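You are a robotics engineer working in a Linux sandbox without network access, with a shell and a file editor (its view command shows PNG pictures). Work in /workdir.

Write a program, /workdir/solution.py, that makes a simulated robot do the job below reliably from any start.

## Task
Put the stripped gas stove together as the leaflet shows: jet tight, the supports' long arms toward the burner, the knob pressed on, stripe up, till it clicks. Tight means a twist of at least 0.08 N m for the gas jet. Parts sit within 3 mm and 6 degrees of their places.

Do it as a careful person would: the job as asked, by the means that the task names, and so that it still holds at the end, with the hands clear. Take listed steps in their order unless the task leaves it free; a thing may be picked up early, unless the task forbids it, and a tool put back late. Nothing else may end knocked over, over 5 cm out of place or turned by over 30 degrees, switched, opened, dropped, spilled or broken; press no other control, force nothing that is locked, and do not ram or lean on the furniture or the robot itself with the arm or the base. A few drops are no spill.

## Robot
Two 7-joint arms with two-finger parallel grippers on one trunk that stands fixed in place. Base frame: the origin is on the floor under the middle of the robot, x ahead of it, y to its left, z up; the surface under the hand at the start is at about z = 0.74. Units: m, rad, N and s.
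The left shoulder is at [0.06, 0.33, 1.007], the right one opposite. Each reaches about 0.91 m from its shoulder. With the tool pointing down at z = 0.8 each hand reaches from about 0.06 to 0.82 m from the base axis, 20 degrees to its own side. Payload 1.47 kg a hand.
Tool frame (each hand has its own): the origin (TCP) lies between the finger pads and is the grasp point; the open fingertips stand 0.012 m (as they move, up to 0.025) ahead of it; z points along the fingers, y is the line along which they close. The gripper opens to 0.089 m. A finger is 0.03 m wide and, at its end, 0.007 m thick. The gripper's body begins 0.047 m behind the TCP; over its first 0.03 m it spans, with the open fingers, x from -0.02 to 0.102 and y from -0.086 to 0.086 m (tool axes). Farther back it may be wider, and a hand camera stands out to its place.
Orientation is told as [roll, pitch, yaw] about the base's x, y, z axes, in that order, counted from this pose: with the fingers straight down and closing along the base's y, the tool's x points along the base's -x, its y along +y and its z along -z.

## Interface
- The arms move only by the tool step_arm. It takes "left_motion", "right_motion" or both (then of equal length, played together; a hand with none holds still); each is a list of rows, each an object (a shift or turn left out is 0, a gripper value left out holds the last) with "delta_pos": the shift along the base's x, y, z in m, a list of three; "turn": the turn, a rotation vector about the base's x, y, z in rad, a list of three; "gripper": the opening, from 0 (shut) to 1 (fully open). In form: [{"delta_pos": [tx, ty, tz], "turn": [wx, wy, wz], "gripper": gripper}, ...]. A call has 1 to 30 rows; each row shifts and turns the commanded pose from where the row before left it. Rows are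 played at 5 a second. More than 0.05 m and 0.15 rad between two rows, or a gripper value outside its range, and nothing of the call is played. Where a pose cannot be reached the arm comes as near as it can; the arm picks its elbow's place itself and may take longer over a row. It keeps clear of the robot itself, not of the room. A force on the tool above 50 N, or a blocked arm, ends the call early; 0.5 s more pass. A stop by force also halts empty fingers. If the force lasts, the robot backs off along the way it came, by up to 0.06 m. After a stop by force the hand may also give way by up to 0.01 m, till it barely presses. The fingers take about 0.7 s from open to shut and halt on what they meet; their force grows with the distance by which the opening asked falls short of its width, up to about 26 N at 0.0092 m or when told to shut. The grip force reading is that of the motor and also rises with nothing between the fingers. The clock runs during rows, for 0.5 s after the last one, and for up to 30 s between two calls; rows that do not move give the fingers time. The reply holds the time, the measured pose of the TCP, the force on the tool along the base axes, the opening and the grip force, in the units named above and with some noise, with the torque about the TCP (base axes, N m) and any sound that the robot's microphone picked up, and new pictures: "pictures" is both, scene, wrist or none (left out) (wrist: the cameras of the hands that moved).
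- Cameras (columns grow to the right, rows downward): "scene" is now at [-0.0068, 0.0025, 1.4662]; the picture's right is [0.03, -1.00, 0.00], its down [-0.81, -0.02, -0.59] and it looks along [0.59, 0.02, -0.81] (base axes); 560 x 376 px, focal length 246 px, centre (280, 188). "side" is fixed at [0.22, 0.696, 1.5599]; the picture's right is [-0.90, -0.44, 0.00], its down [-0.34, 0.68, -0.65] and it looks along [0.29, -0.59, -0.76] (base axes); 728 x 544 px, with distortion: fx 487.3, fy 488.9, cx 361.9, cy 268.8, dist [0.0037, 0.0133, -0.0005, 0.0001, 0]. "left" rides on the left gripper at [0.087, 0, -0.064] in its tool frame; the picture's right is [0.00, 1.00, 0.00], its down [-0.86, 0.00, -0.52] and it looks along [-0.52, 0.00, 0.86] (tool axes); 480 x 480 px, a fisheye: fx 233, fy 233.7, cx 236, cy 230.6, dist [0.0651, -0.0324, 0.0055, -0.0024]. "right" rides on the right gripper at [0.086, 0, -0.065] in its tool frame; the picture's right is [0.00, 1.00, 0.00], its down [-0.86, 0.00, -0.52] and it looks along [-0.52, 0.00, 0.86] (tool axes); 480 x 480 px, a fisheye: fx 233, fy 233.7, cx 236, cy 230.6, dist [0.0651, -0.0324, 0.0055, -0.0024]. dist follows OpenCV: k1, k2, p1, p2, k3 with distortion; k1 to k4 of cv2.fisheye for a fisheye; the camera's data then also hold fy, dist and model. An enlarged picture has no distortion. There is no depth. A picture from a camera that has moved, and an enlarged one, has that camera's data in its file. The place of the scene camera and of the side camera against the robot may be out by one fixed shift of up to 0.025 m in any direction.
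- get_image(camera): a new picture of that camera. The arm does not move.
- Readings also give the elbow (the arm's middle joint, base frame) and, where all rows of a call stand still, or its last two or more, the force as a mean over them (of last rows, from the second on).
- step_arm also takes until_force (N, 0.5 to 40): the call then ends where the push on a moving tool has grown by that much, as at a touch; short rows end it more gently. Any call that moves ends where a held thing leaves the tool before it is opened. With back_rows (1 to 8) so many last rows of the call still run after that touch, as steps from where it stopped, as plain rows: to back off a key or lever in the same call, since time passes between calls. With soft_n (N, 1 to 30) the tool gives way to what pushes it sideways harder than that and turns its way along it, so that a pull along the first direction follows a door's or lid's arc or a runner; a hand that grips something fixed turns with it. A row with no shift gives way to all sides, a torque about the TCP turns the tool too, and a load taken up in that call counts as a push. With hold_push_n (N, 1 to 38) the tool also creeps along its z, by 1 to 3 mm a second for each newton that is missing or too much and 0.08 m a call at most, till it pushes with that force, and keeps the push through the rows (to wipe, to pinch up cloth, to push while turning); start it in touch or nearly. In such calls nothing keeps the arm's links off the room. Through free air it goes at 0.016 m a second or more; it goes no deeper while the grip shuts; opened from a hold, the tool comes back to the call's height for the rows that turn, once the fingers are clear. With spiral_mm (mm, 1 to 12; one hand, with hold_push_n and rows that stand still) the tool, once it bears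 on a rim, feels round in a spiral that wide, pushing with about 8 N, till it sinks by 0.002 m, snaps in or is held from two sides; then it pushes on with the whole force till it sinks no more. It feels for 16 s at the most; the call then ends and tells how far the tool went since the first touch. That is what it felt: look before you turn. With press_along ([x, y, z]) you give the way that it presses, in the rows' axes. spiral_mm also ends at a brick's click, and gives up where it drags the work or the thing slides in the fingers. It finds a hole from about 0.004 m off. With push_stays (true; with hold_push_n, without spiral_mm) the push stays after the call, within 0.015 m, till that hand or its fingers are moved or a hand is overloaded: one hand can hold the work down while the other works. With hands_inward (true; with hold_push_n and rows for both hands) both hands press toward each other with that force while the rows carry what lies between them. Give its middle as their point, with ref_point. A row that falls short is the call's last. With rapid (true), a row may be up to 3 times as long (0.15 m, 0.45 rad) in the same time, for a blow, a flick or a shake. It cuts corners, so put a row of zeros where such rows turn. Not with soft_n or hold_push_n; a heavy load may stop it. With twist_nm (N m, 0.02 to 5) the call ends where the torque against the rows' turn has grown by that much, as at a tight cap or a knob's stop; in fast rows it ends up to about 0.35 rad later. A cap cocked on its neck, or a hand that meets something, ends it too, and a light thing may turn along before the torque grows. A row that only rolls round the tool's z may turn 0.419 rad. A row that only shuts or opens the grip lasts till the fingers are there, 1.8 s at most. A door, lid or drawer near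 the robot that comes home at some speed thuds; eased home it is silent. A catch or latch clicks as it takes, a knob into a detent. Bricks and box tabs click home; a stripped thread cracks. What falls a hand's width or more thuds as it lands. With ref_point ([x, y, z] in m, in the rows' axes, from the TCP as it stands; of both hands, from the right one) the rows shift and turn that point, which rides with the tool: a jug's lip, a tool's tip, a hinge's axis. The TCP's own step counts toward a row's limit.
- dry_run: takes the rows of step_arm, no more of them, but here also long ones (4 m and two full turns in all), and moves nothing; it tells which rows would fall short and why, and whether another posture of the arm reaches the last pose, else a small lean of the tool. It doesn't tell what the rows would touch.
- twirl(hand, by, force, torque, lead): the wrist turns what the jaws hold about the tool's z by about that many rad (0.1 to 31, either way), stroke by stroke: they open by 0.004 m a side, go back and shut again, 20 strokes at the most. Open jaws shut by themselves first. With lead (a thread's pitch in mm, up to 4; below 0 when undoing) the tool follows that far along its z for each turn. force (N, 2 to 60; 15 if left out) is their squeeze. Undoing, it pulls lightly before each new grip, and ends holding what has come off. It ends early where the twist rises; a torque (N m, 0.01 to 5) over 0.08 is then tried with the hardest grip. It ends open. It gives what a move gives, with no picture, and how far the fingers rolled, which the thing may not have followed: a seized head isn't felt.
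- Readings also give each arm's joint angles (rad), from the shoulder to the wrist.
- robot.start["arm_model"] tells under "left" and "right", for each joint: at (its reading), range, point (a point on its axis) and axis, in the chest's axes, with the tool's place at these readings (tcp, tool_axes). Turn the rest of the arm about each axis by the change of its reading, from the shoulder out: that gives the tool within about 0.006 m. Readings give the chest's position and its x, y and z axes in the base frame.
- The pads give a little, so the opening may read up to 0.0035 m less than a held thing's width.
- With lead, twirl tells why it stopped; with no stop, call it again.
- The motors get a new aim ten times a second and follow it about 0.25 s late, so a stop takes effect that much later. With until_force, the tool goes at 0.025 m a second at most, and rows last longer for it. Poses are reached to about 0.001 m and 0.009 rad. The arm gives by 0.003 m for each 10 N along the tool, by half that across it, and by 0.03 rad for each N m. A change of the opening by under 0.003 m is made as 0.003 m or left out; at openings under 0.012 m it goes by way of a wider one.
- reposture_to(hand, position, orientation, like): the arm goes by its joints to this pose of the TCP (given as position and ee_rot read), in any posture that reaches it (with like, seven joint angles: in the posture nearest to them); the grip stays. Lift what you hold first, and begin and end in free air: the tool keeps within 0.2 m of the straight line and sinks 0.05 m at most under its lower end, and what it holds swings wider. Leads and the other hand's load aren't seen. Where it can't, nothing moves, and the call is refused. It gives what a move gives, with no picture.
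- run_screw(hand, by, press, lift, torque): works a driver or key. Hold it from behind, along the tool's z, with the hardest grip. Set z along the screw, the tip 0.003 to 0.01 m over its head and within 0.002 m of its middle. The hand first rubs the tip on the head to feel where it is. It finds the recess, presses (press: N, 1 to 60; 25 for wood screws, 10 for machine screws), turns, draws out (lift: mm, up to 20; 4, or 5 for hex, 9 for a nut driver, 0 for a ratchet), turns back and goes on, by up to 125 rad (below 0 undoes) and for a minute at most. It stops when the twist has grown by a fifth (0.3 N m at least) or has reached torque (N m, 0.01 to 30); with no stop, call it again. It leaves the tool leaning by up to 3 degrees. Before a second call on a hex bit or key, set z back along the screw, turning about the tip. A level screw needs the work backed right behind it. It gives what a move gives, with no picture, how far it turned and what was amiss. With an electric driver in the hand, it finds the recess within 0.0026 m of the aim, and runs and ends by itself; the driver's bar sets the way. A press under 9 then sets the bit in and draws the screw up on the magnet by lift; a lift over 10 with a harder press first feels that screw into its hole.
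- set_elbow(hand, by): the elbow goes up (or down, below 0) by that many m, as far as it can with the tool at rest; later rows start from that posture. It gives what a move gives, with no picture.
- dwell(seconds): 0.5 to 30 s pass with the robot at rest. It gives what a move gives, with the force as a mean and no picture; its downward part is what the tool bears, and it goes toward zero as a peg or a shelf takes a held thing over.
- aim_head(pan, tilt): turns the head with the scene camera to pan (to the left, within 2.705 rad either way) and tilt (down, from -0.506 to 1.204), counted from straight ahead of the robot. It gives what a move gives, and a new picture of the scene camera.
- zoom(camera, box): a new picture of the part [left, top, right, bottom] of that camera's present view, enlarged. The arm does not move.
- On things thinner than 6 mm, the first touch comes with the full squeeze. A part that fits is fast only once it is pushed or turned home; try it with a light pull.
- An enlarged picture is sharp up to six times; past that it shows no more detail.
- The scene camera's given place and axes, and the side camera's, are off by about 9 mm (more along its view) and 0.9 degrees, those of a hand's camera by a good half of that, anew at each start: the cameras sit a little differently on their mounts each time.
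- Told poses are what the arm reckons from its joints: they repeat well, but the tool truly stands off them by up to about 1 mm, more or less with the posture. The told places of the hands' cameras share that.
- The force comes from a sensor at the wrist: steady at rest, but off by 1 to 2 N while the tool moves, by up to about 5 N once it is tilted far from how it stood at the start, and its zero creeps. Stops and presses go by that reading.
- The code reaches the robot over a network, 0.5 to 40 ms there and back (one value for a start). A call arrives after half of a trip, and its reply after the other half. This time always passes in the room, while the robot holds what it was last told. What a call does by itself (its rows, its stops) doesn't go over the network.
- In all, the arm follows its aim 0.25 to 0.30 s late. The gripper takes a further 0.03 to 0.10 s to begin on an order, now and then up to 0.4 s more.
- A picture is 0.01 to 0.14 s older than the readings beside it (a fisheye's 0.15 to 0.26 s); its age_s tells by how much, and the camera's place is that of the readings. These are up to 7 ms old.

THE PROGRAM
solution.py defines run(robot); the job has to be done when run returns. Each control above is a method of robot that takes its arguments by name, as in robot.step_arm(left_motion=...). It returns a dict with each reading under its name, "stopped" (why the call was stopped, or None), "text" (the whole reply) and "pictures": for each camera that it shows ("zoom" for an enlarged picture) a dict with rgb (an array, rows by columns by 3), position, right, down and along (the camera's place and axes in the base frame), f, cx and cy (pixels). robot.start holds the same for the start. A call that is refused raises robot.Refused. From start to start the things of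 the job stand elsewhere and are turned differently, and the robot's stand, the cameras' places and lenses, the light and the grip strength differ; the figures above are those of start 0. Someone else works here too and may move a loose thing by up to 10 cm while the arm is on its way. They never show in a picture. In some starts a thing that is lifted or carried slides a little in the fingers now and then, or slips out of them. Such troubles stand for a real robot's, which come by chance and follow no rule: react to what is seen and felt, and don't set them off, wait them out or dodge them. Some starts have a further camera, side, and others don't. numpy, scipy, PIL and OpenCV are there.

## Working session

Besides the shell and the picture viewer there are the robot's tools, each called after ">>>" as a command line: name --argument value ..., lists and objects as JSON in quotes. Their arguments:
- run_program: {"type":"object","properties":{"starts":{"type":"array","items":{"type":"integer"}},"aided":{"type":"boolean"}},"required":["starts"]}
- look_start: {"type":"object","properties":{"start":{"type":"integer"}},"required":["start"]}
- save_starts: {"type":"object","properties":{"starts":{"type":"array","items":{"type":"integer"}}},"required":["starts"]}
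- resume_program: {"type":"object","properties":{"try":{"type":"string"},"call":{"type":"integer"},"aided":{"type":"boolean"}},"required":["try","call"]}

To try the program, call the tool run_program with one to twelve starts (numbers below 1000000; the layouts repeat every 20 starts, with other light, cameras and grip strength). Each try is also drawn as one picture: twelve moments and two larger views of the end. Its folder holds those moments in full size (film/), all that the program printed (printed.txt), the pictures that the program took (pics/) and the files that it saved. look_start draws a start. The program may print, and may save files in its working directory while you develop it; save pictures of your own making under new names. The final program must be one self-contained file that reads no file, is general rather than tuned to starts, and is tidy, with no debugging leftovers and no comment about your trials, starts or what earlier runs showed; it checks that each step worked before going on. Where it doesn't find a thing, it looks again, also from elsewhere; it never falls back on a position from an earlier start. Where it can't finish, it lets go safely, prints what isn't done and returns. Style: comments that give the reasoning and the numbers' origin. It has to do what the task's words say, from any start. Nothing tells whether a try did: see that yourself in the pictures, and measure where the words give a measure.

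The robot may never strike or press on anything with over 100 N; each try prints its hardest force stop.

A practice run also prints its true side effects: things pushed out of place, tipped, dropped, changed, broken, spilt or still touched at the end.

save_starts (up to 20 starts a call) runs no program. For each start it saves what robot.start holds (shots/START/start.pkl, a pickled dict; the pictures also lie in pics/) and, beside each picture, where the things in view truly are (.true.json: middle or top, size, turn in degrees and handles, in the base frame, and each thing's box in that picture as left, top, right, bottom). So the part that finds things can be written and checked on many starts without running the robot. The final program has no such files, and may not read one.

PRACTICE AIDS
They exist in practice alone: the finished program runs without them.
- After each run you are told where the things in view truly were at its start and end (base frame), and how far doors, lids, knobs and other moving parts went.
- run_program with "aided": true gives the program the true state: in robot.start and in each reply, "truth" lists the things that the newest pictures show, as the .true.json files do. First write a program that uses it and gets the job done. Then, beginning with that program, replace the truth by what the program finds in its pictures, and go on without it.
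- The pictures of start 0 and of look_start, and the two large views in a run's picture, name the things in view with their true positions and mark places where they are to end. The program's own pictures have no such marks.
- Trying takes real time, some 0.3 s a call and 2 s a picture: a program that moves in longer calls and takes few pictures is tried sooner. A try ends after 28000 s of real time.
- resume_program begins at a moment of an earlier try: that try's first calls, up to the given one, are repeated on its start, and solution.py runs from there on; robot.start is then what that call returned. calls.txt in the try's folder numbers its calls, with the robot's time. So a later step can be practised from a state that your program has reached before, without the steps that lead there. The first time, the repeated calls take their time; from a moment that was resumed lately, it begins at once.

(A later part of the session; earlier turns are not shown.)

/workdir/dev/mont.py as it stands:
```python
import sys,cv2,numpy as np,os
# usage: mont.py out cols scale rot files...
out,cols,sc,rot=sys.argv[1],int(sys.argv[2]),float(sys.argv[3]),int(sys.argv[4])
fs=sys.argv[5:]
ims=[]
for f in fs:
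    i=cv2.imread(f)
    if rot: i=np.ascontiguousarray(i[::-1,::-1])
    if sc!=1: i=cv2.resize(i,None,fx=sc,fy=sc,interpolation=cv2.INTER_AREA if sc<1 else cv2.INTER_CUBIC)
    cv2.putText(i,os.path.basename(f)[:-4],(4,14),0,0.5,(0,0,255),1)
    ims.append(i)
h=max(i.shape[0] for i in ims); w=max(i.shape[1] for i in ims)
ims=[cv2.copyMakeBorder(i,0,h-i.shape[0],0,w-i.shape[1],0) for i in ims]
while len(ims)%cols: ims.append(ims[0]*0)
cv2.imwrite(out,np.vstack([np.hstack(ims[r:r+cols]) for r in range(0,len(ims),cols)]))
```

View /workdir/runs/044_start506/film/03_1009s.png

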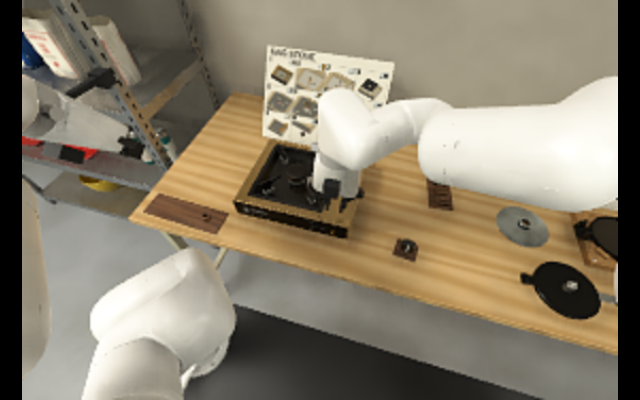

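```bash
cd /workdir; for s in 500 501 502 503 504 505 506 507 508 509; do echo $s $(tail -1 runs/044_start$s/calls.txt) $(ls runs/044_start$s/pics | grep -c png); done; ls runs/044_start505/pics | grep png | sort -n | tr '\n' ' ' | cut -c1-2500
```

```text
500 686 1047.0 s dwell 136
501 682 1025.7 s dwell 134
502 617 940.5 s dwell 125
503 638 990.4 s dwell 129
504 737 1122.8 s dwell 147
505 1245 2098.5 s dwell 233
506 5033 10729.8 s dwell 1018
507 665 1007.9 s dwell 133
508 673 1036.9 s dwell 133
509 702 1072.8 s dwell 140
000_left.png 000_right.png 000_scene.png 000_side.png 005_zoom.png 006_zoom.png 012_zoom.png 013_zoom.png 015_zoom.png 016_zoom.png 027_zoom.png 028_zoom.png 039_left.png 040_left.png 041_zoom.png 042_left.png 044_zoom.png 045_zoom.png 046_zoom.png 047_zoom.png 048_zoom.png 049_zoom.png 050_zoom.png 051_zoom.png 052_zoom.png 054_zoom.png 060_left.png 061_zoom.png 062_zoom.png 063_zoom.png 064_zoom.png 065_zoom.png 075_right.png 076_zoom.png 077_zoom.png 078_zoom.png 079_zoom.png 080_zoom.png 085_right.png 090_zoom.png 091_zoom.png 092_zoom.png 093_zoom.png 104_left.png 105_zoom.png 112_zoom.png 116_zoom.png 121_zoom.png 139_left.png 140_zoom.png 145_zoom.png 151_zoom.png 157_zoom.png 163_zoom.png 169_zoom.png 174_zoom.png 179_zoom.png 184_zoom.png 190_zoom.png 195_zoom.png 200_zoom.png 206_zoom.png 216_right.png 217_right.png 229_zoom.png 233_zoom.png 242_left.png 243_zoom.png 248_zoom.png 253_zoom.png 259_zoom.png 265_zoom.png 270_zoom.png 275_zoom.png 296_left.png 297_zoom.png 302_zoom.png 308_zoom.png 313_zoom.png 319_zoom.png 324_zoom.png 329_zoom.png 350_left.png 351_zoom.png 356_zoom.png 361_zoom.png 366_zoom.png 372_zoom.png 377_zoom.png 382_zoom.png 402_left.png 403_zoom.png 409_zoom.png 414_zoom.png 419_zoom.png 425_zoom.png 430_zoom.png 435_zoom.png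 455_left.png 456_zoom.png 461_zoom.png 467_zoom.png 472_zoom.png 477_zoom.png 482_zoom.png 488_zoom.png 508_left.png 509_zoom.png 514_zoom.png 519_zoom.png 524_zoom.png 530_zoom.png 535_zoom.png 540_zoom.png 560_left.png 561_zoom.png 566_zoom.png 571_zoom.png 576_zoom.png 582_zoom.png 587_zoom.png 592_zoom.png 612_left.png 613_zoom.png 618_zoom.png 623_zoom.png 628_zoom.png 633_zoom.png 639_zoom.png 644_zoom.png 662_left.png 663_zoom.png 668_zoom.png 673_zoom.png 678_zoom.png 697_left.png 698_zoom.png 703_zoom.png 708_zoom.png 713_zoom.png 718_zoom.png 723_zoom.png 729_zoom.png 738_right.png 739_zoom.png 749_zoom.png 753_zoom.png 771_zoom.png 775_zoom.png 816_left.png 817_zoom.png 822_zoom.png 826_zoom.png 830_zoom.png 846_zoom.png 850_zoom.png 854_left.png 855_zoom.png 861_left.png 862_zoom.png 866_left.png 867_zoom.png 871_left.png 872_left.png 888_left.png 889_zoom.png 893_left.png 894_zoom.png 898_left.png 899_zoom.png 904_zoom.png 908_zoom.png 912_zoom.png 930_zoom.png 934_zoom.png 938_zoom.png 944_zoom.png 948_zoom.png 952_zoom.png 968_zoom.png 972_zoom.png 976_zoom.png 982_zoom.png 986_zoom.png 990_zoom.png 1007_zoom.png 1011_zoom.png 1015_left.png 1016_zoom.png 1021_zoom.png 1025_zoom.png 1029
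```

```bash
cd /workdir; cat src/b_vision.py
```

```text
# ---------------------------------------------------------------------------
# Seeing: a shape is a set of edges, matched to the edges of a picture.
# Edges are rows of (point, tangent); they are written down in mm.
# ---------------------------------------------------------------------------

def ring(radius, z, x=0.0, y=0.0):
    a = np.linspace(0, math.tau, int(np.clip(3 * radius, 12, 48)), endpoint=False)
    points = np.c_[x + radius * np.cos(a), y + radius * np.sin(a), z + 0 * a]
    return np.c_[points * MM, -np.sin(a), np.cos(a), 0 * a]


def line(*corners):
    """Edges from corner to corner, sampled clear of the rounded corners."""
    rows = []
    for a, b in zip(np.array(corners[:-1], float), np.array(corners[1:], float)):
        length = np.linalg.norm(b - a)
        trim = min(0.3, 0.06 + 1.2 / length)
        for s in np.linspace(trim, 1 - trim, int(np.clip(1.4 * math.sqrt(length), 3, 18))):
            rows.append([*(a + (b - a) * s) * MM, *(b - a) / length])
    return np.array(rows)


def rectangle(xs, ys, z):
    return line(*[(xs[i], ys[j], z) for i, j in ((0, 0), (1, 0), (1, 1), (0, 1), (0, 0))])


def placed(pose, edges):
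    return np.c_[apply(pose, edges[:, :3]), edges[:, 3:] @ pose[:3, :3].T]


class Shape:
    """Edges; solids that hide some of them; cylinders whose flanks show; and spots of known colour."""

    def __init__(self, edges, solids=(), flanks=(), spots=None):
        self.edges, self.solids, self.flanks = np.vstack(edges), list(solids), list(flanks)
        self.spots = {colour: np.array(points) * MM for colour, points in (spots or {}).items()}
        self.middle = (self.edges[:, :3].min(0) + self.edges[:, :3].max(0)) / 2
        self.radius = np.linalg.norm(self.edges[:, :3] - self.middle, axis=1).max()

    def outline(self, pose, eye):
        """The edges, in the shape's frame, that don't point at the eye and that it doesn't itself hide."""
        eye = apply(inverse(pose), eye)
        edges = np.vstack([self.edges] + [block.flanks(eye) for block in self.flanks])
        edges = edges[np.abs((unit(edges[:, :3] - eye) * edges[:, 3:]).sum(1)) < 0.92]
        for block in self.solids + self.flanks:
            edges = edges[~block.hides(eye, edges[:, :3], -0.3 * MM)]
        return edges


class View:
    """A pinhole picture with its camera's pose; cover lists blocks that stand in its way."""

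    def __init__(self, rgb, camera, focal, centre, cover=()):
        self.rgb, self.camera, self.focal, self.cover = rgb, camera, focal, list(cover)
        self.centre = np.array(centre) - 0.5  # given from the picture's corner, not its first pixel
        self.eye = camera[:3, 3]
        self.size = np.array(rgb.shape[1::-1])
        self.valid = np.ones(rgb.shape[:2], bool)

    def unhidden(self, blocks):
        """The pixels that show something, and none of these blocks."""
        pixels = np.stack(np.meshgrid(*[np.arange(2, n, 4.0) for n in self.size]), -1)
        ends, hidden = self.eye + self.rays(pixels), np.zeros(pixels.shape[:2], bool)
        for block in blocks:
            hidden |= block.hides(self.eye, ends, 2 * MM)
        hidden = cv2.resize(hidden.astype(np.uint8), self.valid.shape[::-1], interpolation=cv2.INTER_NEAREST)
        return self.valid & (hidden == 0)

    def project(self, points):
        local = (points - self.eye) @ self.camera[:3, :3]
        return self.centre + self.focal * local[..., :2] / np.maximum(local[..., 2:], MM)

    def rays(self, pixels):
        local = np.concatenate([(pixels - self.centre) / self.focal, np.ones_like(pixels[..., :1])], -1)
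        return local @ self.camera[:3, :3].T

    def shows(self, points):
        pixels = self.project(points)
        seen = ((pixels > 3) & (pixels < self.size - 4)).all(-1)
        columns, rows = (pixels * seen[:, None]).astype(int).T
        seen &= self.valid[rows, columns]
        for block in self.cover:
            seen &= ~block.hides(self.eye, points, 0.6 * MM)
        return seen

    def visible(self, shape, pose):
        """The edges of the shape at that pose which this picture can show, in the shape's frame."""
        edges = shape.outline(pose, self.eye)
        return edges[self.shows(apply(pose, edges[:, :3]))]

    def normals(self, edges):
        """Where the edges lie in the picture, and the directions across them."""
        pixels = self.project(edges[:, :3])
        along = unit(self.project(edges[:, :3] + 0.1 * MM * edges[:, 3:]) - pixels)
        return pixels, np.c_[-along[:, 1], along[:, 0]]

    @cached_property
    def gradient(self):
        smooth = cv2.GaussianBlur(self.rgb.astype(np.float32), (0, 0), 0.9)
        return cv2.Scharr(smooth, -1, 1, 0) / 32, cv2.Scharr(smooth, -1, 0, 1) / 32

    @cached_property
    def faint(self):
        """The weakest slope that counts as an edge: well over this picture's grain."""
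        return max(1.0, 2.2 * float(np.median(np.linalg.norm(self.gradient[0][::4, ::4], axis=2))))

    def edge_pixels(self):
        """Where the picture has edges, and the bearing across them in twelfths of a half turn."""
        gx, gy = self.gradient
        strongest = (gx * gx + gy * gy).argmax(2)[..., None]
        gx, gy = (np.take_along_axis(g, strongest, 2)[..., 0] for g in (gx, gy))
        found = cv2.Canny((16 * gx).astype(np.int16), (16 * gy).astype(np.int16),
                          16 * self.faint, 32 * self.faint, L2gradient=True) > 0
        return found & self.valid, np.arctan2(gy, gx) * 12 / math.pi

    @cached_property
    def edge_distance(self):
        """For each of 12 directions, every pixel's distance to the nearest edge that faces that way."""
        found, bearing = self.edge_pixels()
        layers = [found & (np.abs((bearing - k + 6) % 12 - 6) < 1.3) for k in range(12)]
        return np.array([cv2.distanceTransform(1 - layer.astype(np.uint8), cv2.DIST_L2, 3) for layer in layers])

    def forget(self, blocks, longest):
        """Leave out these blocks, and all straight edges that are longer than so many pixels."""
        keep = self.unhidden(blocks).astype(np.uint8)
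        found = cv2.dilate(self.edge_pixels()[0].astype(np.uint8), np.ones((2, 2), np.uint8))
        lines = cv2.HoughLinesP(found, 1, math.pi / 720, int(0.8 * longest), minLineLength=longest, maxLineGap=3)
        for x0, y0, x1, y1 in () if lines is None else lines[:, 0]:
            cv2.line(keep, (x0, y0), (x1, y1), 0, 3)
        self.valid = keep > 0

    def nearest_edges(self, edges, reach):
        """Look across each model edge, reach pixels either way, for the picture's edge."""
        pixels, across = self.normals(edges)
        steps = np.arange(-reach - 0.5, reach + 0.6, 0.5)
        at = (pixels[:, None] + across[:, None] * steps[:, None]).astype(np.float32)
        gx, gy = (cv2.remap(g, at[..., 0], at[..., 1], cv2.INTER_LINEAR) for g in self.gradient)
        nx, ny = across[:, 0, None, None], across[:, 1, None, None]
        slope, aslant = np.linalg.norm(gx * nx + gy * ny, axis=2), np.linalg.norm(gy * nx - gx * ny, axis=2)
        middle = slope[:, 1:-1]
        peak = (middle >= slope[:, :-2]) & (middle > slope[:, 2:])
        peak &= (middle > 1.5 * self.faint) & (middle > 2 * aslant[:, 1:-1])  # clear, and within 27 degrees of ours
        merit = peak * np.sqrt(middle) * np.exp(-1.5 * (steps[1:-1] / reach) ** 2)
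        row, best = np.arange(len(edges)), merit.argmax(1)
        a, b, c = (slope[row, best + k] for k in range(3))
        offset = steps[best + 1] + 0.25 * (a - c) / np.minimum(a - 2 * b + c, -1e-6)
        return pixels + across * offset[:, None], across, merit[row, best] > 0

    def pixel(self, point):
        """The size of a pixel at that point."""
        return max(float((point - self.eye) @ self.camera[:3, 2]), 0.02) / self.focal


def edge_scores(shape, pose, offsets, views, slack):
    """How well the outline, shifted by each offset, lies on edges: 0 to 1."""
    total, count = np.zeros(len(offsets)), np.zeros(len(offsets))
    for view in views:
        edges = placed(pose, shape.outline(pose, view.eye - offsets.mean(0)))
        for block in view.cover:
            edges = edges[~block.hides(view.eye - offsets.mean(0), edges[:, :3], MM)]
        edges = edges[::1 + len(edges) // 120]
        across = view.normals(edges + np.r_[offsets.mean(0), 0, 0, 0])[1]
        bearing = np.rint(np.arctan2(across[:, 1], across[:, 0]) * 12 / math.pi).astype(int) % 12
        pixels = np.rint(view.project(edges[:, :3] + offsets[:, None])).astype(int)
        inside = ((pixels >= 0) & (pixels < view.size)).all(2)
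        pixels *= inside[..., None]
        inside &= view.valid[pixels[..., 1], pixels[..., 0]]
        reach = 1.5 + slack / view.pixel(pose[:3, 3] + offsets.mean(0))
        near = np.maximum(0, 1 - (view.edge_distance[bearing, pixels[..., 1], pixels[..., 0]] / reach) ** 2)
        total += (near * inside).sum(1)
        count += inside.sum(1)
    return total / np.maximum(count, max(1, 0.8 * count.max()))


def grid(reach, step, axes=(X, Y)):
    ticks = np.arange(-math.ceil(reach / step), math.ceil(reach / step) + 1) * step
    return np.stack(np.meshgrid(*[ticks] * len(axes)), -1).reshape(-1, len(axes)) @ np.array(axes)


def search(shape, poses, views, reach, step, axes=(X, Y)):
    """The best match among these poses, each shifted over a grid; then again on finer grids."""
    while True:
        offsets = grid(reach, step, axes)
        scores = np.array([edge_scores(shape, pose, offsets, views, step) for pose in poses])
        which, where = np.unravel_index(scores.argmax(), scores.shape)
        best = moved(poses[which], offsets[where])
        if step < 0.7 * MM:
            return best
        poses = [moved(pose, offsets[where]) for pose in poses]
        reach, step = 1.5 * step, step / 2


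def refine(shape, pose, views, spread, reach=1.2 * MM):
    """Fit the pose to the edges within reach of it. spread is how far it may be out in its three
    shifts and three turns. Returns the pose and the share of the visible outline that was found."""
    centre = apply(pose, shape.middle)
    pivot = frame(origin=centre)

    def posed(change):
        return pivot @ shift(*change[:3]) @ turn(change[3:]) @ inverse(pivot) @ pose

    change, spread, share = np.zeros(6), np.array(spread, float), 0.0
    for scale in (1, 0.7, 0.45, 0.3, 0.2):
        matches, visible = [], 0
        for view in views:
            edges = view.visible(shape, posed(change))
            if len(edges):
                pixels = max(2.0, scale * reach / view.pixel(centre))
                at, across, found = view.nearest_edges(placed(posed(change), edges), pixels)
                matches.append((view, edges[found, :3], at[found], across[found]))
                visible += len(edges)
        if sum(len(match[1]) for match in matches) < 12:
            return pose, 0.0

        def misses(change):
            return np.concatenate([((view.project(apply(posed(change), points)) - at) * across).sum(1)
                                   for view, points, at, across in matches])

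        for _ in range(3):
            miss = misses(change)
            slopes = np.array([(misses(change + 1e-5 * e) - miss) / 1e-5 for e in np.eye(6)])
            # Robust weights; neighbouring samples err together, so each counts as 1.5 px unsure.
            weights = 1 / (1 + (miss / max(0.7, pixels / 4)) ** 2) / 1.5 ** 2
            change = change - np.linalg.solve(slopes * weights @ slopes.T + np.diag(spread ** -2),
                                              slopes * weights @ miss + change * spread ** -2)
        share = (np.abs(misses(change)) < 1.5).sum() / visible
    return posed(change), share


# The hand camera's drawn place in the tool's frame; it really sits up to 10 mm off.
MOUNT = frame(np.array([Y, unit(np.array([-0.856, 0, -0.517])), unit(np.array([-0.517, 0, 0.856]))]).T,
              (0.0863, 0, -0.0654))

# The open fingers' outline from that camera: the plate's outer side and end, the pad's
# end and far side, and the rib.
FINGERS = Shape([line(*[(x, side * (44.4 + y), z) for x, y, z in ends]) for side in (-1, 1) for ends in (
    ((15, 7.74, 9.5), (15, 7.74, 2)), ((15, 7.74, 2), (15, 7.74, -5)), ((15, 2, 10.9), (15, 7, 10.9)),
    ((11, 0.3, 11.4), (0, 0.3, 11.4)), ((0, 0.3, 11.4), (-11, 0.3, 11.4)),
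    ((-15.2, 0.3, 7), (-15.2, 0.3, -10)), ((-15.2, 0.3, -10), (-15.2, 0.3, -26)),
    ((8, 14, -7), (8, 14, -24)))])
FINGER_BOXES = ([85, 265, 185, 365], [295, 265, 395, 365])  # where their ends fall in its picture, 14 mm to spare


def find_mount(pictures):
    """The camera's true place in the tool's frame, from enlarged pictures of the fingers."""
    views = [View(p["rgb"], MOUNT, p["f"], (p["cx"], p["cy"])) for p in pictures]
    pose = search(FINGERS, [np.eye(4)], views, 14 * MM, 2 * MM, (X, Y, Z))
    return inverse(refine(FINGERS, pose, views, [5 * MM] * 3 + [0.01] * 3)[0]) @ MOUNT


def fisheye_pixels(lens, local):
    """Where points, given in the camera's frame, fall in the hand camera's own picture."""
    radius = np.maximum(np.hypot(local[..., 0], local[..., 1]), 1e-9)
    angle = np.arctan2(radius, local[..., 2])
    bent = angle * np.polyval([*lens["dist"][::-1], 1], angle ** 2) / radius
    return np.stack([lens["cx"] + lens["f"] * local[..., 0] * bent, lens["cy"] + lens["fy"] * local[..., 1] * bent], -1)


def straightened(picture, camera, axes, focal, size, cover):
    """A fisheye picture redrawn as a pinhole camera with other axes would show it."""
    view = View(np.zeros((size, size, 3), np.uint8), frame(axes, camera[:3, 3]), focal, (size / 2, size / 2), cover)
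    rays = view.rays(np.stack(np.meshgrid(np.arange(size), np.arange(size)), -1).astype(float))
    at = (fisheye_pixels(picture, rays @ camera[:3, :3]) - 0.5).astype(np.float32)
    view.rgb = cv2.remap(picture["rgb"], at[..., 0], at[..., 1], cv2.INTER_CUBIC)
    # The picture is 480 px square; its corners are too dark and too bent to be of use.
    view.valid = (np.linalg.norm(at - 240, axis=2) < 262) & (np.abs(at - 240).max(2) < 238)
    return view
```

```bash
cd /workdir; P=runs/044_start505/pics; python3 dev/mont.py view/m505.png 5 0.6 0 $P/145_zoom.png $P/157_zoom.png $P/206_zoom.png $P/229_zoom.png $P/275_zoom.png $P/329_zoom.png $P/382_zoom.png $P/435_zoom.png $P/488_zoom.png $P/540_zoom.png $P/592_zoom.png $P/644_zoom.png $P/678_zoom.png $P/729_zoom.png $P/753_zoom.png; python3 -c "
import cv2; print(cv2.imread('view/m505.png').shape)"
```

```text
(864, 1440, 3)
```

View /workdir/view/m505.png

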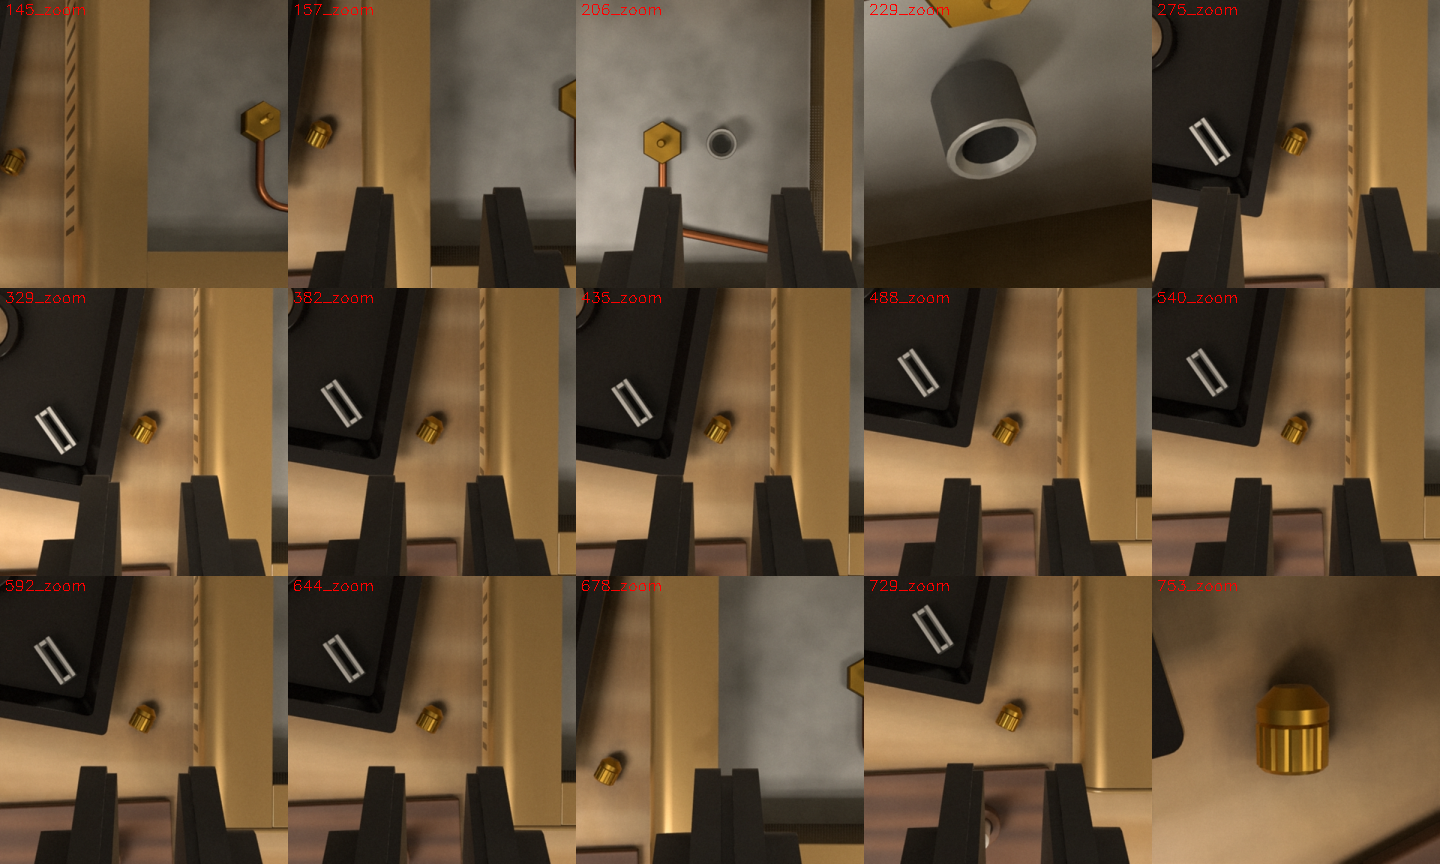

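```bash
cd /workdir; cat dev/inj.py dev/knobonly.py dev/rep.py dev/leanlog.py dev/mk.sh dev/mkdev.sh dev/sum.sh; grep -n "KNOB" src/b2_parts.py | head; sed -n '/^KNOB/,/^$/p' src/b2_parts.py
```

```text
# ---- dev: drop parts on the way (start numbers from 1000 on)
import os,re
START=int(re.search(r'start(\d+)',os.getcwd()).group(1)); RNG=np.random.default_rng(START)
PEND={}
if START>=1000:
    sets={1:['jet','cup','support','knob'],2:['igniter','crown','cap','support','cover'],3:['drip pan','support','support','support'],4:['cap','cover','knob'],5:['support']*4,6:['cover'],7:['igniter','crown','cap','cup'],8:['jet','igniter','crown','knob']}
    for n in sets[START//1000]: PEND[n]=PEND.get(n,0)+1
_play=Arm.play; _put=Hands.put; ARMED=[None]
def put(self,arm,seat,way):
    n=arm.load.thing.name
    if PEND.get(n) and not getattr(arm.load.thing,'dropped',0):
        ARMED[0]=RNG.choice([0,0,0,1]); PEND[n]-=1; arm.load.thing.dropped=1
    try: return _put(self,arm,seat,way)
    finally: ARMED[0]=None
Hands.put=put
def play(self,poses,**o):
    if ARMED[0] is not None and self.load and not o:
        ARMED[0]-=1
        if ARMED[0]<0:
            ARMED[0]=None; cut=int(RNG.integers(1,len(poses)+1)); _play(self,poses[:cut])
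            log('DROP',self.load.thing.name,ps(self.pose@self.load.pose))
            self.robot.step_arm(**{self.side+'_motion':[{'gripper':min(1,(self.opening+0.008)/OPEN)}]}); self.grip(0); self.rest()
            poses=poses[cut:]
    return _play(self,poses,**o)
Arm.play=play

if START//1000==5:
    _steps=Job.steps
    Job.steps=lambda self:[s for s in _steps(self) if s[0] not in('jet',)+(('cover','knob') if START<6000 else ())]
if START>=1000:
    _att2=Job.attempt
    def att2(self,thing,seat,finish=None):
        thing.n=getattr(thing,'n',0)+1
        if thing.n>7:
            log('GIVE UP',thing.name)
            if thing.kind in(SUPPORT,JET,IGNITER,CAP): return True
            raise Stuck('gave up')
        return _att2(self,thing,seat,finish)
    Job.attempt=att2

if START//1000==6:
    _steps=Job.steps
    def knock(self):
        for thing,by in ((self.cap,(0.06,0.0)),([t for t in self.placings if t.kind is SUPPORT][1],(-0.03,0.02))):
            arm,seat,way,grasp=self.placings[thing]; pose=thing.pose
            plan=self.plan(thing,thing.pose,seat); self.take(thing,plan); a=plan.arm
            a.move(moved(a.aim,[*by,0.03])); a.unload(); a.grip(plan.hold.opening); a.move(backed(a.aim))
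            thing.pose,thing.fitted=pose,True; log('KNOCKED',thing.name)
    def steps(self):
        s=_steps(self); return s[:-1]+[('knock',lambda:knock(self))]+s[-1:]
    Job.steps=steps

_steps1=Job.steps
def steps(self):
    s=_steps1(self)
    return [s[0],("cover", lambda: self.bring(self.cover, Seat(self.stove, shift(153.2 * MM, 0, 70 * MM), 8))),s[-2]]
Job.steps=steps
_lean=Arm.lean
def lean(self,push):
    r=_lean(self,push); o='left' if self.side=='right' else 'right'
    log('      other',o,np.array(self.reply[o+'_position'])*1e3,self.reply[o+'_wrist_force'],self.reply[o+'_joint angles'],'own aim',self.aim[:3,3]*1e3,self.joints)
    return r
Arm.lean=lean

_rep=Arm.reposture
def rep(self,goal,like):
    log('  reposture from',self.side,self.pose[:3,3]*1e3,self.joints,'to',ps(goal),np.array(like))
    return _rep(self,goal,like)
Arm.reposture=rep
_read=Arm.read
def read(self,reply):
    if reply.get('stopped'):
        log('  STOPPED',self.side,reply['stopped'],'at',reply[self.side+'_position'],'F',reply[self.side+'_wrist_force'],'stack',[f.name for f in traceback.extract_stack()][-9:-1])
    return _read(self,reply)
Arm.read=read

_lean=Arm.lean
def lean(self,push):
    r=_lean(self,push); o='left' if self.side=='right' else 'right'
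    log('      other',o,np.array(self.reply[o+'_position'])*1e3,self.reply[o+'_wrist_force'],self.reply[o+'_joint angles'],'own aim',self.aim[:3,3]*1e3,self.joints)
    return r
Arm.lean=lean
spy(Arm,'relax',lambda a,r:log('  relax',a.side,a.pose[:3,3]*1e3,'F',a.force-a.zero))
#!/bin/bash
cd /workdir; cat src/a_geom.py src/b_vision.py src/b1_colour.py src/b2_parts.py src/b3_fallen.py src/c_arm.py src/d_bench.py src/e_hands.py "$@" > solution.py
python3 -c "import ast;ast.parse(open('/workdir/solution.py').read())"; python3 -m pyflakes solution.py 2>/dev/null | head
#!/bin/bash
/workdir/dev/mk.sh src/f_job.py dev/h2.py dev/h.py dev/j2.py "$@"
#!/bin/bash
# compact per-attempt summary
grep -h "=====\|TROUBLE\|  held\|  bias\|seated\|result\|left the tool\|heard\|found\|grip 0.0 ->" $1/log.txt | sed -e 's/\[(.left.*//' -e 's/ F \[.*//' -e 's/the commanded pose.*//' | cut -c1-150
150:KNOB = Kind(
163:               KNOB.blocks[:1] + KNOB.shape.solids)
197:    votes, shape, margin = (stripe_votes, STRIPE, 0.3) if kind is KNOB else (outline_votes, kind.shape, 5)
KNOB = Kind(
    Shape([placed(FACE_FRONT, np.vstack(
        [ring(19.9, 0), ring(5, 0), ring(19.9, 16), ring(18, 18), rectangle((-1.4, 1.4), (2.8, 16.4), 29.3),
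         line((-1.4, 18.9, 19.9), (1.4, 18.9, 19.9), (1.4, 18.9, 26.6), (-1.4, 18.9, 26.6), (-1.4, 18.9, 19.9))]
        + [line((x, 16.4, 19), (x, 16.4, 27)) for x in (-4.6, 4.6)]
        + [rectangle((-4.2, 4.2), (-18.2, 18.2), 28.4)]))],
          [Block((-4.5, 4.5), (-28.5, -17), (-17, 17))], [cylinder(19.9, (0, 16)).at(FACE_FRONT)],
          spots={"black": [(x, -8, z) for x, z in ((0, 15), (-10, 10), (10, 10), (0, 5))] + [(0, -24, 5)],
                 "brown": [(x, y, -20) for x in (-26, 26) for y in (-28, -9, 10)],
                 "wood": [(x, y - 9, -24) for x, y, _ in mirrored((42, 0, 0), (42, 25, 0), (20, 38, 0))]}),
    [cylinder(20, (0, 18)).at(FACE_FRONT), Block((-5, 5), (-29.3, -18), (-18, 18))],
    TRAY + 20 * MM, guises=2, twin=turn(Y * math.pi))
STRIPE = Shape([line((0, -29.3, 3), (0, -29.3, 16.4)), line((0, -20, 18.9), (0, -26.6, 18.9))],
               KNOB.blocks[:1] + KNOB.shape.solids)
```

```bash
cd /workdir; cat src/b2_parts.py; sed -n 1,40p src/a_geom.py; nproc; free -g | head -2
```

```text
# ---------------------------------------------------------------------------
# The things. Sizes are in mm, measured in close pictures from several sides. Each
# frame has z up from the thing's foot; the stove's lies under the stud, with x toward
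# the canister bay and the front panel toward -y.
# ---------------------------------------------------------------------------

TABLE = 0.74
TRAY = 8 * MM  # the thickness of the wooden board, rack and rest that small parts stand on
FACE_FRONT = turn(X * math.pi / 2)  # lays a shape's z axis along -y


def circle(radius, z, count):
    return [(radius * math.cos(a), radius * math.sin(a), z) for a in (np.arange(count) + 0.5) * math.tau / count]


def mirrored(*points):
    return sorted({(i * x, j * y, z) for x, y, z in points for i in (-1, 1) for j in (-1, 1)})


def upside_down(z):
    """A half turn about a level axis at that height."""
    return shift(z=2 * z * MM) @ turn(X * math.pi)


class Kind:
    """A sort of thing: its looks, its bulk, the height at which it stands, how many ways round
    it is the same (0: it is round), how many its colours alone can't tell apart, and its twin:
    the half turn after which most of its outline is the same again."""

    def __init__(self, shape, blocks, height=0.0, ways=1, guises=1, twin=None):
        self.shape, self.blocks, self.height = shape, blocks, height
        self.ways, self.guises, self.twin = ways, guises, twin
        self.colour = next(iter(shape.spots))  # its own colour is named first

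    @cached_property
    def balls(self):
        return np.vstack([block.balls(max(6 * MM, block.half.max() / 5)) for block in self.blocks])

    @cached_property
    def core(self):
        """Points well inside it."""
        return np.vstack([(block.balls(block.half.max())[:, :3] + block.pose[:3, 3]) / 2 for block in self.blocks])

    def turned(self, pose, by):
        """The pose turned about the thing's middle, by a rotation vector in its own axes."""
        return pose @ shift(*self.shape.middle) @ turn(by) @ shift(*-self.shape.middle)

    def turns(self, slack, guises=1):
        """Turns to try in a search: as far as the slack goes at its rim, in steps of 3 mm there."""
        if self.ways == 0:
            return [np.eye(4)]
        step = min(0.1, 3 * MM / self.shape.radius)
        count = min(math.ceil(slack / (3 * MM)), math.ceil(0.4 / step))
        return [turn(Z * (math.tau * i / guises + step * k)) for i in range(guises) for k in range(-count, count + 1)]


STOVE_WALLS = [Block((-147, -103), (-131, 131), (0, 78)), Block((103, 121), (-131, 131), (0, 78)),
               Block((-147, 121), (103, 131), (0, 78)), Block((-147, 121), (-131, -103), (0, 78)),
               Block((185.4, 188.4), (-131, 131), (0, 78)),
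               Block((121, 188), (123, 131), (0, 78)), Block((121, 188), (-131, -123), (0, 78))]
BURNER_SEAT = [line(*[(14 * math.sin(a), 14 * math.cos(a), 30.1) for a in np.arange(7) * math.pi / 3]),
               ring(6.5, 40.0, x=41), ring(10.25, 41.1, x=41)]
BAY_RIM = [rectangle((121, 185.4), (-123, 123), 77.8), line((188.3, -130, 77.8), (188.3, 130, 77.8))]
STOVE = Kind(
    Shape([rectangle((-103, 103), (-103, 103), 77.8)] + BAY_RIM + BURNER_SEAT, STOVE_WALLS,
          spots={"brass": circle(6, 30, 4), "grey": circle(32, 18, 6) + circle(58, 18, 8),
                 "gold": [(x, y, 78) for x in (-120, -60, 0, 60, 112) for y in (-116, 116)]
                 + [(x, y, 78) for x in (-120, 112) for y in (-60, 0, 60)]}),
    # The floors of its well and its bay are 2 mm low, like the table; then the boss, the socket and the lock lever.
    STOVE_WALLS + [Block((-147, 121), (-131, 131), (0, 20)), Block((121, 188), (-131, 131), (0, 12)),
                   cylinder(13, (0, 28)), cylinder(10.3, (0, 41.5), x=41), Block((96, 117), (-146, -130), (54, 66))],
    guises=4)

JET = Kind(
    Shape([ring(4, 18), ring(8, 13.9), ring(8, 10.7), ring(8, 1), ring(4, 0)], [cylinder(6, (0, 16))],
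          [cylinder(8, (1, 13.9)), cylinder(4, (13.9, 18), flare=1)],
          spots={"brass": circle(3, 17, 5), "bench": circle(17, 9, 8)}),
    [cylinder(8, (0, 18))], TRAY, ways=0)

IGNITER = Kind(
    Shape([ring(3.5, 58), ring(6, 55), ring(4, 0)], [cylinder(6, (2.5, 20)), cylinder(4, (0, 58))],
          [cylinder(6, (20, 55)), cylinder(0.8, (58, 61.5)), cylinder(0.8, (61.5, 65))],  # its body and its wire
          spots={"white": [(0, 0, z) for z in (26, 33, 40, 47, 54)], "brown": circle(11, 8, 6)}),
    [cylinder(6, (0, 65))], TRAY, ways=0, twin=upside_down(29))

SLOTS = [turn(Z * (k + 0.5) * math.pi / 2) @ shift(90.8 * MM, 0, 2.7 * MM) for k in range(4)]
SLOT_EDGES = np.vstack([rectangle((-16.7, 16.7), (-6.6, 6.6), 12.6),
                        line((-13, -3.7, 12.6), (13, -3.7, 12.6)), line((-13, 3.7, 12.6), (13, 3.7, 12.6))])
PAN_WALLS = [Block((-110, 110), (98.5, 110), (22, 27)).at(turn(Z * k * math.pi / 2)) for k in range(4)]
PAN = Kind(
    Shape([rectangle((-110, 110), (-110, 110), 27), ring(25.6, 15.6), ring(20, 15.6), ring(18, 13.5),
           ring(8.4, 0.6, x=41)] + [placed(slot, SLOT_EDGES) for slot in SLOTS], PAN_WALLS + [cylinder(25.6, (0, 13))],
          spots={"black": circle(60, 2, 8)
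                 + mirrored((103, 0, 27), (0, 103, 27), (103, 103, 27), (103, 50, 27), (50, 103, 27)),
                 "bench": [(41 + x, y, 0) for x, y, _ in circle(3, 0, 4)] + mirrored((122, 60, 27), (60, 122, 27))}),
    PAN_WALLS + [Block((-95, 95), (-95, 95), (0, 2)), cylinder(25.6, (0, 15.6))]
    + [Block((-17, 17), (-7, 7), (-0.7, 12.8)).at(slot) for slot in SLOTS], guises=4)

CUP = Kind(
    Shape([ring(27.5, 50.9), ring(25, 50.9), ring(8.6, 44.4), ring(28, 39.7), ring(14, 0)],
          [cylinder(27.8, (39.7, 44.4))], [cylinder(14, (0, 39.7)), cylinder(28, (39.7, 44.4))],
          spots={"grey": circle(15, 47, 6) + circle(23, 50, 8), "black": [(0, 0, 44)], "bench": circle(38, 46, 10)}),
    [cylinder(28, (39, 51)), cylinder(14, (0, 39))], ways=0)

CROWN = Kind(
    Shape([ring(28.9, 16), ring(19.5, 16), ring(29, 10.8), ring(29, 6.2), ring(22.7, 0), ring(19.5, 0)],
          [cylinder(23, (0, 6))], [cylinder(29, (6, 16))],
          spots={"brass": circle(24, 15, 14), "bench": circle(7, 8, 4) + circle(38, 10, 8)}),
    [cylinder(29, (6, 16)), cylinder(23, (0, 6))], TRAY, ways=0, twin=upside_down(11.1))

CAP = Kind(
    Shape([ring(29.5, 13.8), ring(29.5, 5.8), ring(18.5, 1.8), ring(16.5, 0)], [cylinder(17.5, (1.5, 6))],
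          [cylinder(29.5, (5.8, 13.8))],
          spots={"black": circle(10, 16, 4) + circle(24, 14, 10), "bench": circle(38, 10, 14)}),
    [cylinder(29.5, (6, 17)), cylinder(18, (0, 6))], ways=0, twin=upside_down(9.8))

# A support's frame is under the middle of its tang, with the long arm toward -x.
SUPPORT_PROFILE = ((-12.8, 0), (-12.8, 34.1), (-45.9, 43.2), (-45.9, 48.6), (25.3, 48.6), (28.2, 54.6),
                   (31.8, 54.6), (31.8, 41), (12.8, 34.1), (12.8, 0), (-12.8, 0))
SUPPORT = Kind(
    Shape([line(*[(x, y, z) for x, z in SUPPORT_PROFILE]) for y in (-1.9, 1.9)]
          + [line((x, -1.9, z), (x, 1.9, z)) for x, z in SUPPORT_PROFILE[2:8]],
          [Block((-45.9, 31.8), (-1.9, 1.9), (43.2, 48.6)), Block((-12.8, 12.8), (-1.9, 1.9), (0, 45)),
           Block((-29, 24), (-1.9, 1.9), (38.6, 45)), Block((28.2, 31.8), (-1.9, 1.9), (41, 54.6))],
          spots={"black": [(0, 0, 8), (-6, 0, 20), (6, 0, 20), (0, 0, 32),
                           (-20, 0, 43), (0, 0, 43), (20, 0, 43), (-36, 0, 45)]}),
    [Block((-46, 32), (-2, 2), (38, 49)), Block((-13, 13), (-2, 2), (0, 40)), Block((26, 32), (-2, 2), (48, 55))],
    TRAY, guises=2, twin=turn(Z * math.pi))
RACK_SLOTS = [shift(0, y * MM, TRAY) for y in (-60, -20, 20, 60)]
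RACK = Kind(
    Shape([rectangle((-35, 35), (-77.6, 77.6), 7.2)]  # its base; then each slot's cheeks and its support's top
          + [placed(slot, line((-x, side * y, z), (x, side * y, z))) for slot in RACK_SLOTS for side in (-1, 1)
             for x, y, z in ((20, 10.5, 13.4), (25, 1.9, 48.6))],
          spots={"brown": circle(5, 12, 3) + mirrored((27, 0, 8), (27, 40, 8), (27, 72, 8), (0, 40, 8), (0, 73, 8)),
                 "wood": mirrored((46, 0, 4), (46, 40, 4), (46, 75, 4), (0, 90, 4), (25, 90, 4))}),
    [Block((-35, 35), (-78, 78), (0, 7))]
    + [Block((-20, 20), (3 * side, 10 * side), (0, 13)).at(slot) for slot in RACK_SLOTS for side in (-1, 1)], ways=2)

COVER = Kind(
    Shape([rectangle((-34.9, 34.9), (-130.1, 130.1), 9.9), rectangle((-6.85, 6.85), (-27.8, 27.8), 23.4),
           rectangle((-6.7, 6.7), (-27.4, 27.4), 9.9)],
          [Block((-6.5, 6.5), (-27.3, 27.3), (9, 23.4)), Block((-34, 34), (-129, 129), (8, 9.9))],
          spots={"black": [(0, y, 22) for y in (0, -10, 10, -22, 22)],
                 "gold": mirrored((22, 0, 10), (22, 25, 10), (0, 45, 10), (22, 70, 10), (22, 115, 10))}),
    [Block((-35, 35), (-130, 130), (0, 10)), Block((-7, 7), (-28, 28), (10, 25))], ways=2)

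# The knob's frame is on its axis, in its back face; the bar with the stripe is toward -y.
KNOB = Kind(
    Shape([placed(FACE_FRONT, np.vstack(
        [ring(19.9, 0), ring(5, 0), ring(19.9, 16), ring(18, 18), rectangle((-1.4, 1.4), (2.8, 16.4), 29.3),
         line((-1.4, 18.9, 19.9), (1.4, 18.9, 19.9), (1.4, 18.9, 26.6), (-1.4, 18.9, 26.6), (-1.4, 18.9, 19.9))]
        + [line((x, 16.4, 19), (x, 16.4, 27)) for x in (-4.6, 4.6)]
        + [rectangle((-4.2, 4.2), (-18.2, 18.2), 28.4)]))],
          [Block((-4.5, 4.5), (-28.5, -17), (-17, 17))], [cylinder(19.9, (0, 16)).at(FACE_FRONT)],
          spots={"black": [(x, -8, z) for x, z in ((0, 15), (-10, 10), (10, 10), (0, 5))] + [(0, -24, 5)],
                 "brown": [(x, y, -20) for x in (-26, 26) for y in (-28, -9, 10)],
                 "wood": [(x, y - 9, -24) for x, y, _ in mirrored((42, 0, 0), (42, 25, 0), (20, 38, 0))]}),
    [cylinder(20, (0, 18)).at(FACE_FRONT), Block((-5, 5), (-29.3, -18), (-18, 18))],
    TRAY + 20 * MM, guises=2, twin=turn(Y * math.pi))
STRIPE = Shape([line((0, -29.3, 3), (0, -29.3, 16.4)), line((0, -20, 18.9), (0, -26.6, 18.9))],
               KNOB.blocks[:1] + KNOB.shape.solids)

# A leaflet is a 420 x 323 mm card that leans back at 55 degrees; its frame is on its lower edge.
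LEAN = turn(X * math.radians(55))
LEAFLET = Kind(
    Shape([placed(LEAN, rectangle((-210, 210), (0, 323), 0))],
          spots={"white": apply(LEAN, [(x, 7, 0) for x in (0, -50, 50, -100, 100, -150, 150, -195, 195)]
                                + [(x, y, 0) for x in (-205, 205) for y in (50, 110, 170, 230, 300)]),
                 "bench": [(x, -12, 0) for x in (-200, -120, -40, 40, 120, 200)]
                 + [(x, y, 0) for x in (-228, 228) for y in (0, 15)]}),
    [Block((-210, 210), (0, 323), (-10, 0)).at(LEAN), Block((-210, 210), (100, 193), (0, 140))])

CHANCE = 0.3  # the share of an outline that is found where the thing isn't


def outline_votes(shape, pose, views):
    """Each bit of outline that the views show counts for the pose, each that is missing against it."""
    pose, share = refine(shape, pose, views, [2 * MM] * 3 + [0.05] * 3, 2 * MM)
    return (share - CHANCE) * np.mean([len(view.visible(shape, pose)) for view in views])


def stripe_votes(shape, pose, views):
    """Each bit of the knob's stripe counts that is brighter than the bar on both sides of it."""
    count = 0.0
    for view in views:
        spots = view.visible(shape, pose)[:, :3] + 3.3 * MM * np.array([[0 * X], [X], [-X]])
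        columns, rows = np.clip(np.rint(view.project(apply(pose, spots))), 0, view.size - 1).astype(int).T
        light = view.rgb[rows, columns].sum(2)
        count += ((light[:, 0] > 1.3 * light[:, 1:].max(1)) - CHANCE).sum()
    return count


def right_way(kind, pose, views, before):
    """Of a pose and its twin, the one that the views speak for; within a margin, the one that it had before."""
    votes, shape, margin = (stripe_votes, STRIPE, 0.3) if kind is KNOB else (outline_votes, kind.shape, 5)
    return pose if kind.twin is None else max(
        (pose, pose @ kind.twin), key=lambda way: votes(shape, way, views) - margin * gap(way, before)[1] / math.pi)
"""Put the stripped gas stove together, in the leaflet's order: jet, igniter, drip pan,
cup, crown, cap, four pan supports, cover, knob.

Only the hand cameras are used. Each is first calibrated on its own fingers. A thing is found
by its colours and then measured by fitting a wire model to the edges in enlarged pictures,
which is good to about half a millimetre from close by. Grasps and paths are chosen with the
robot's own arm model, clear of all known things. Parts are seated by touch and checked by eye;
the jet is checked by its torque, the knob by its click and a light pull. A part that slips or
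is moved is looked for and taken anew, from hand to hand if it has fallen over.

Units are m, rad and N, unless a comment says mm.
"""

import collections
import contextlib
import copy
import itertools
import math
import operator
from functools import cached_property

import cv2
import numpy as np
from scipy.spatial.transform import Rotation

MM = 0.001
X, Y, Z = np.eye(3)


# ---------------------------------------------------------------------------
# Frames: a pose is a 4 x 4 matrix, in metres.
# ---------------------------------------------------------------------------

def frame(rotation=None, origin=(0, 0, 0)):
    pose = np.eye(4)
    if rotation is not None:
        pose[:3, :3] = rotation
    pose[:3, 3] = origin
    return pose

2
               total        used        free      shared  buff/cache   available
Mem:               3           0           3           0           0           3
```

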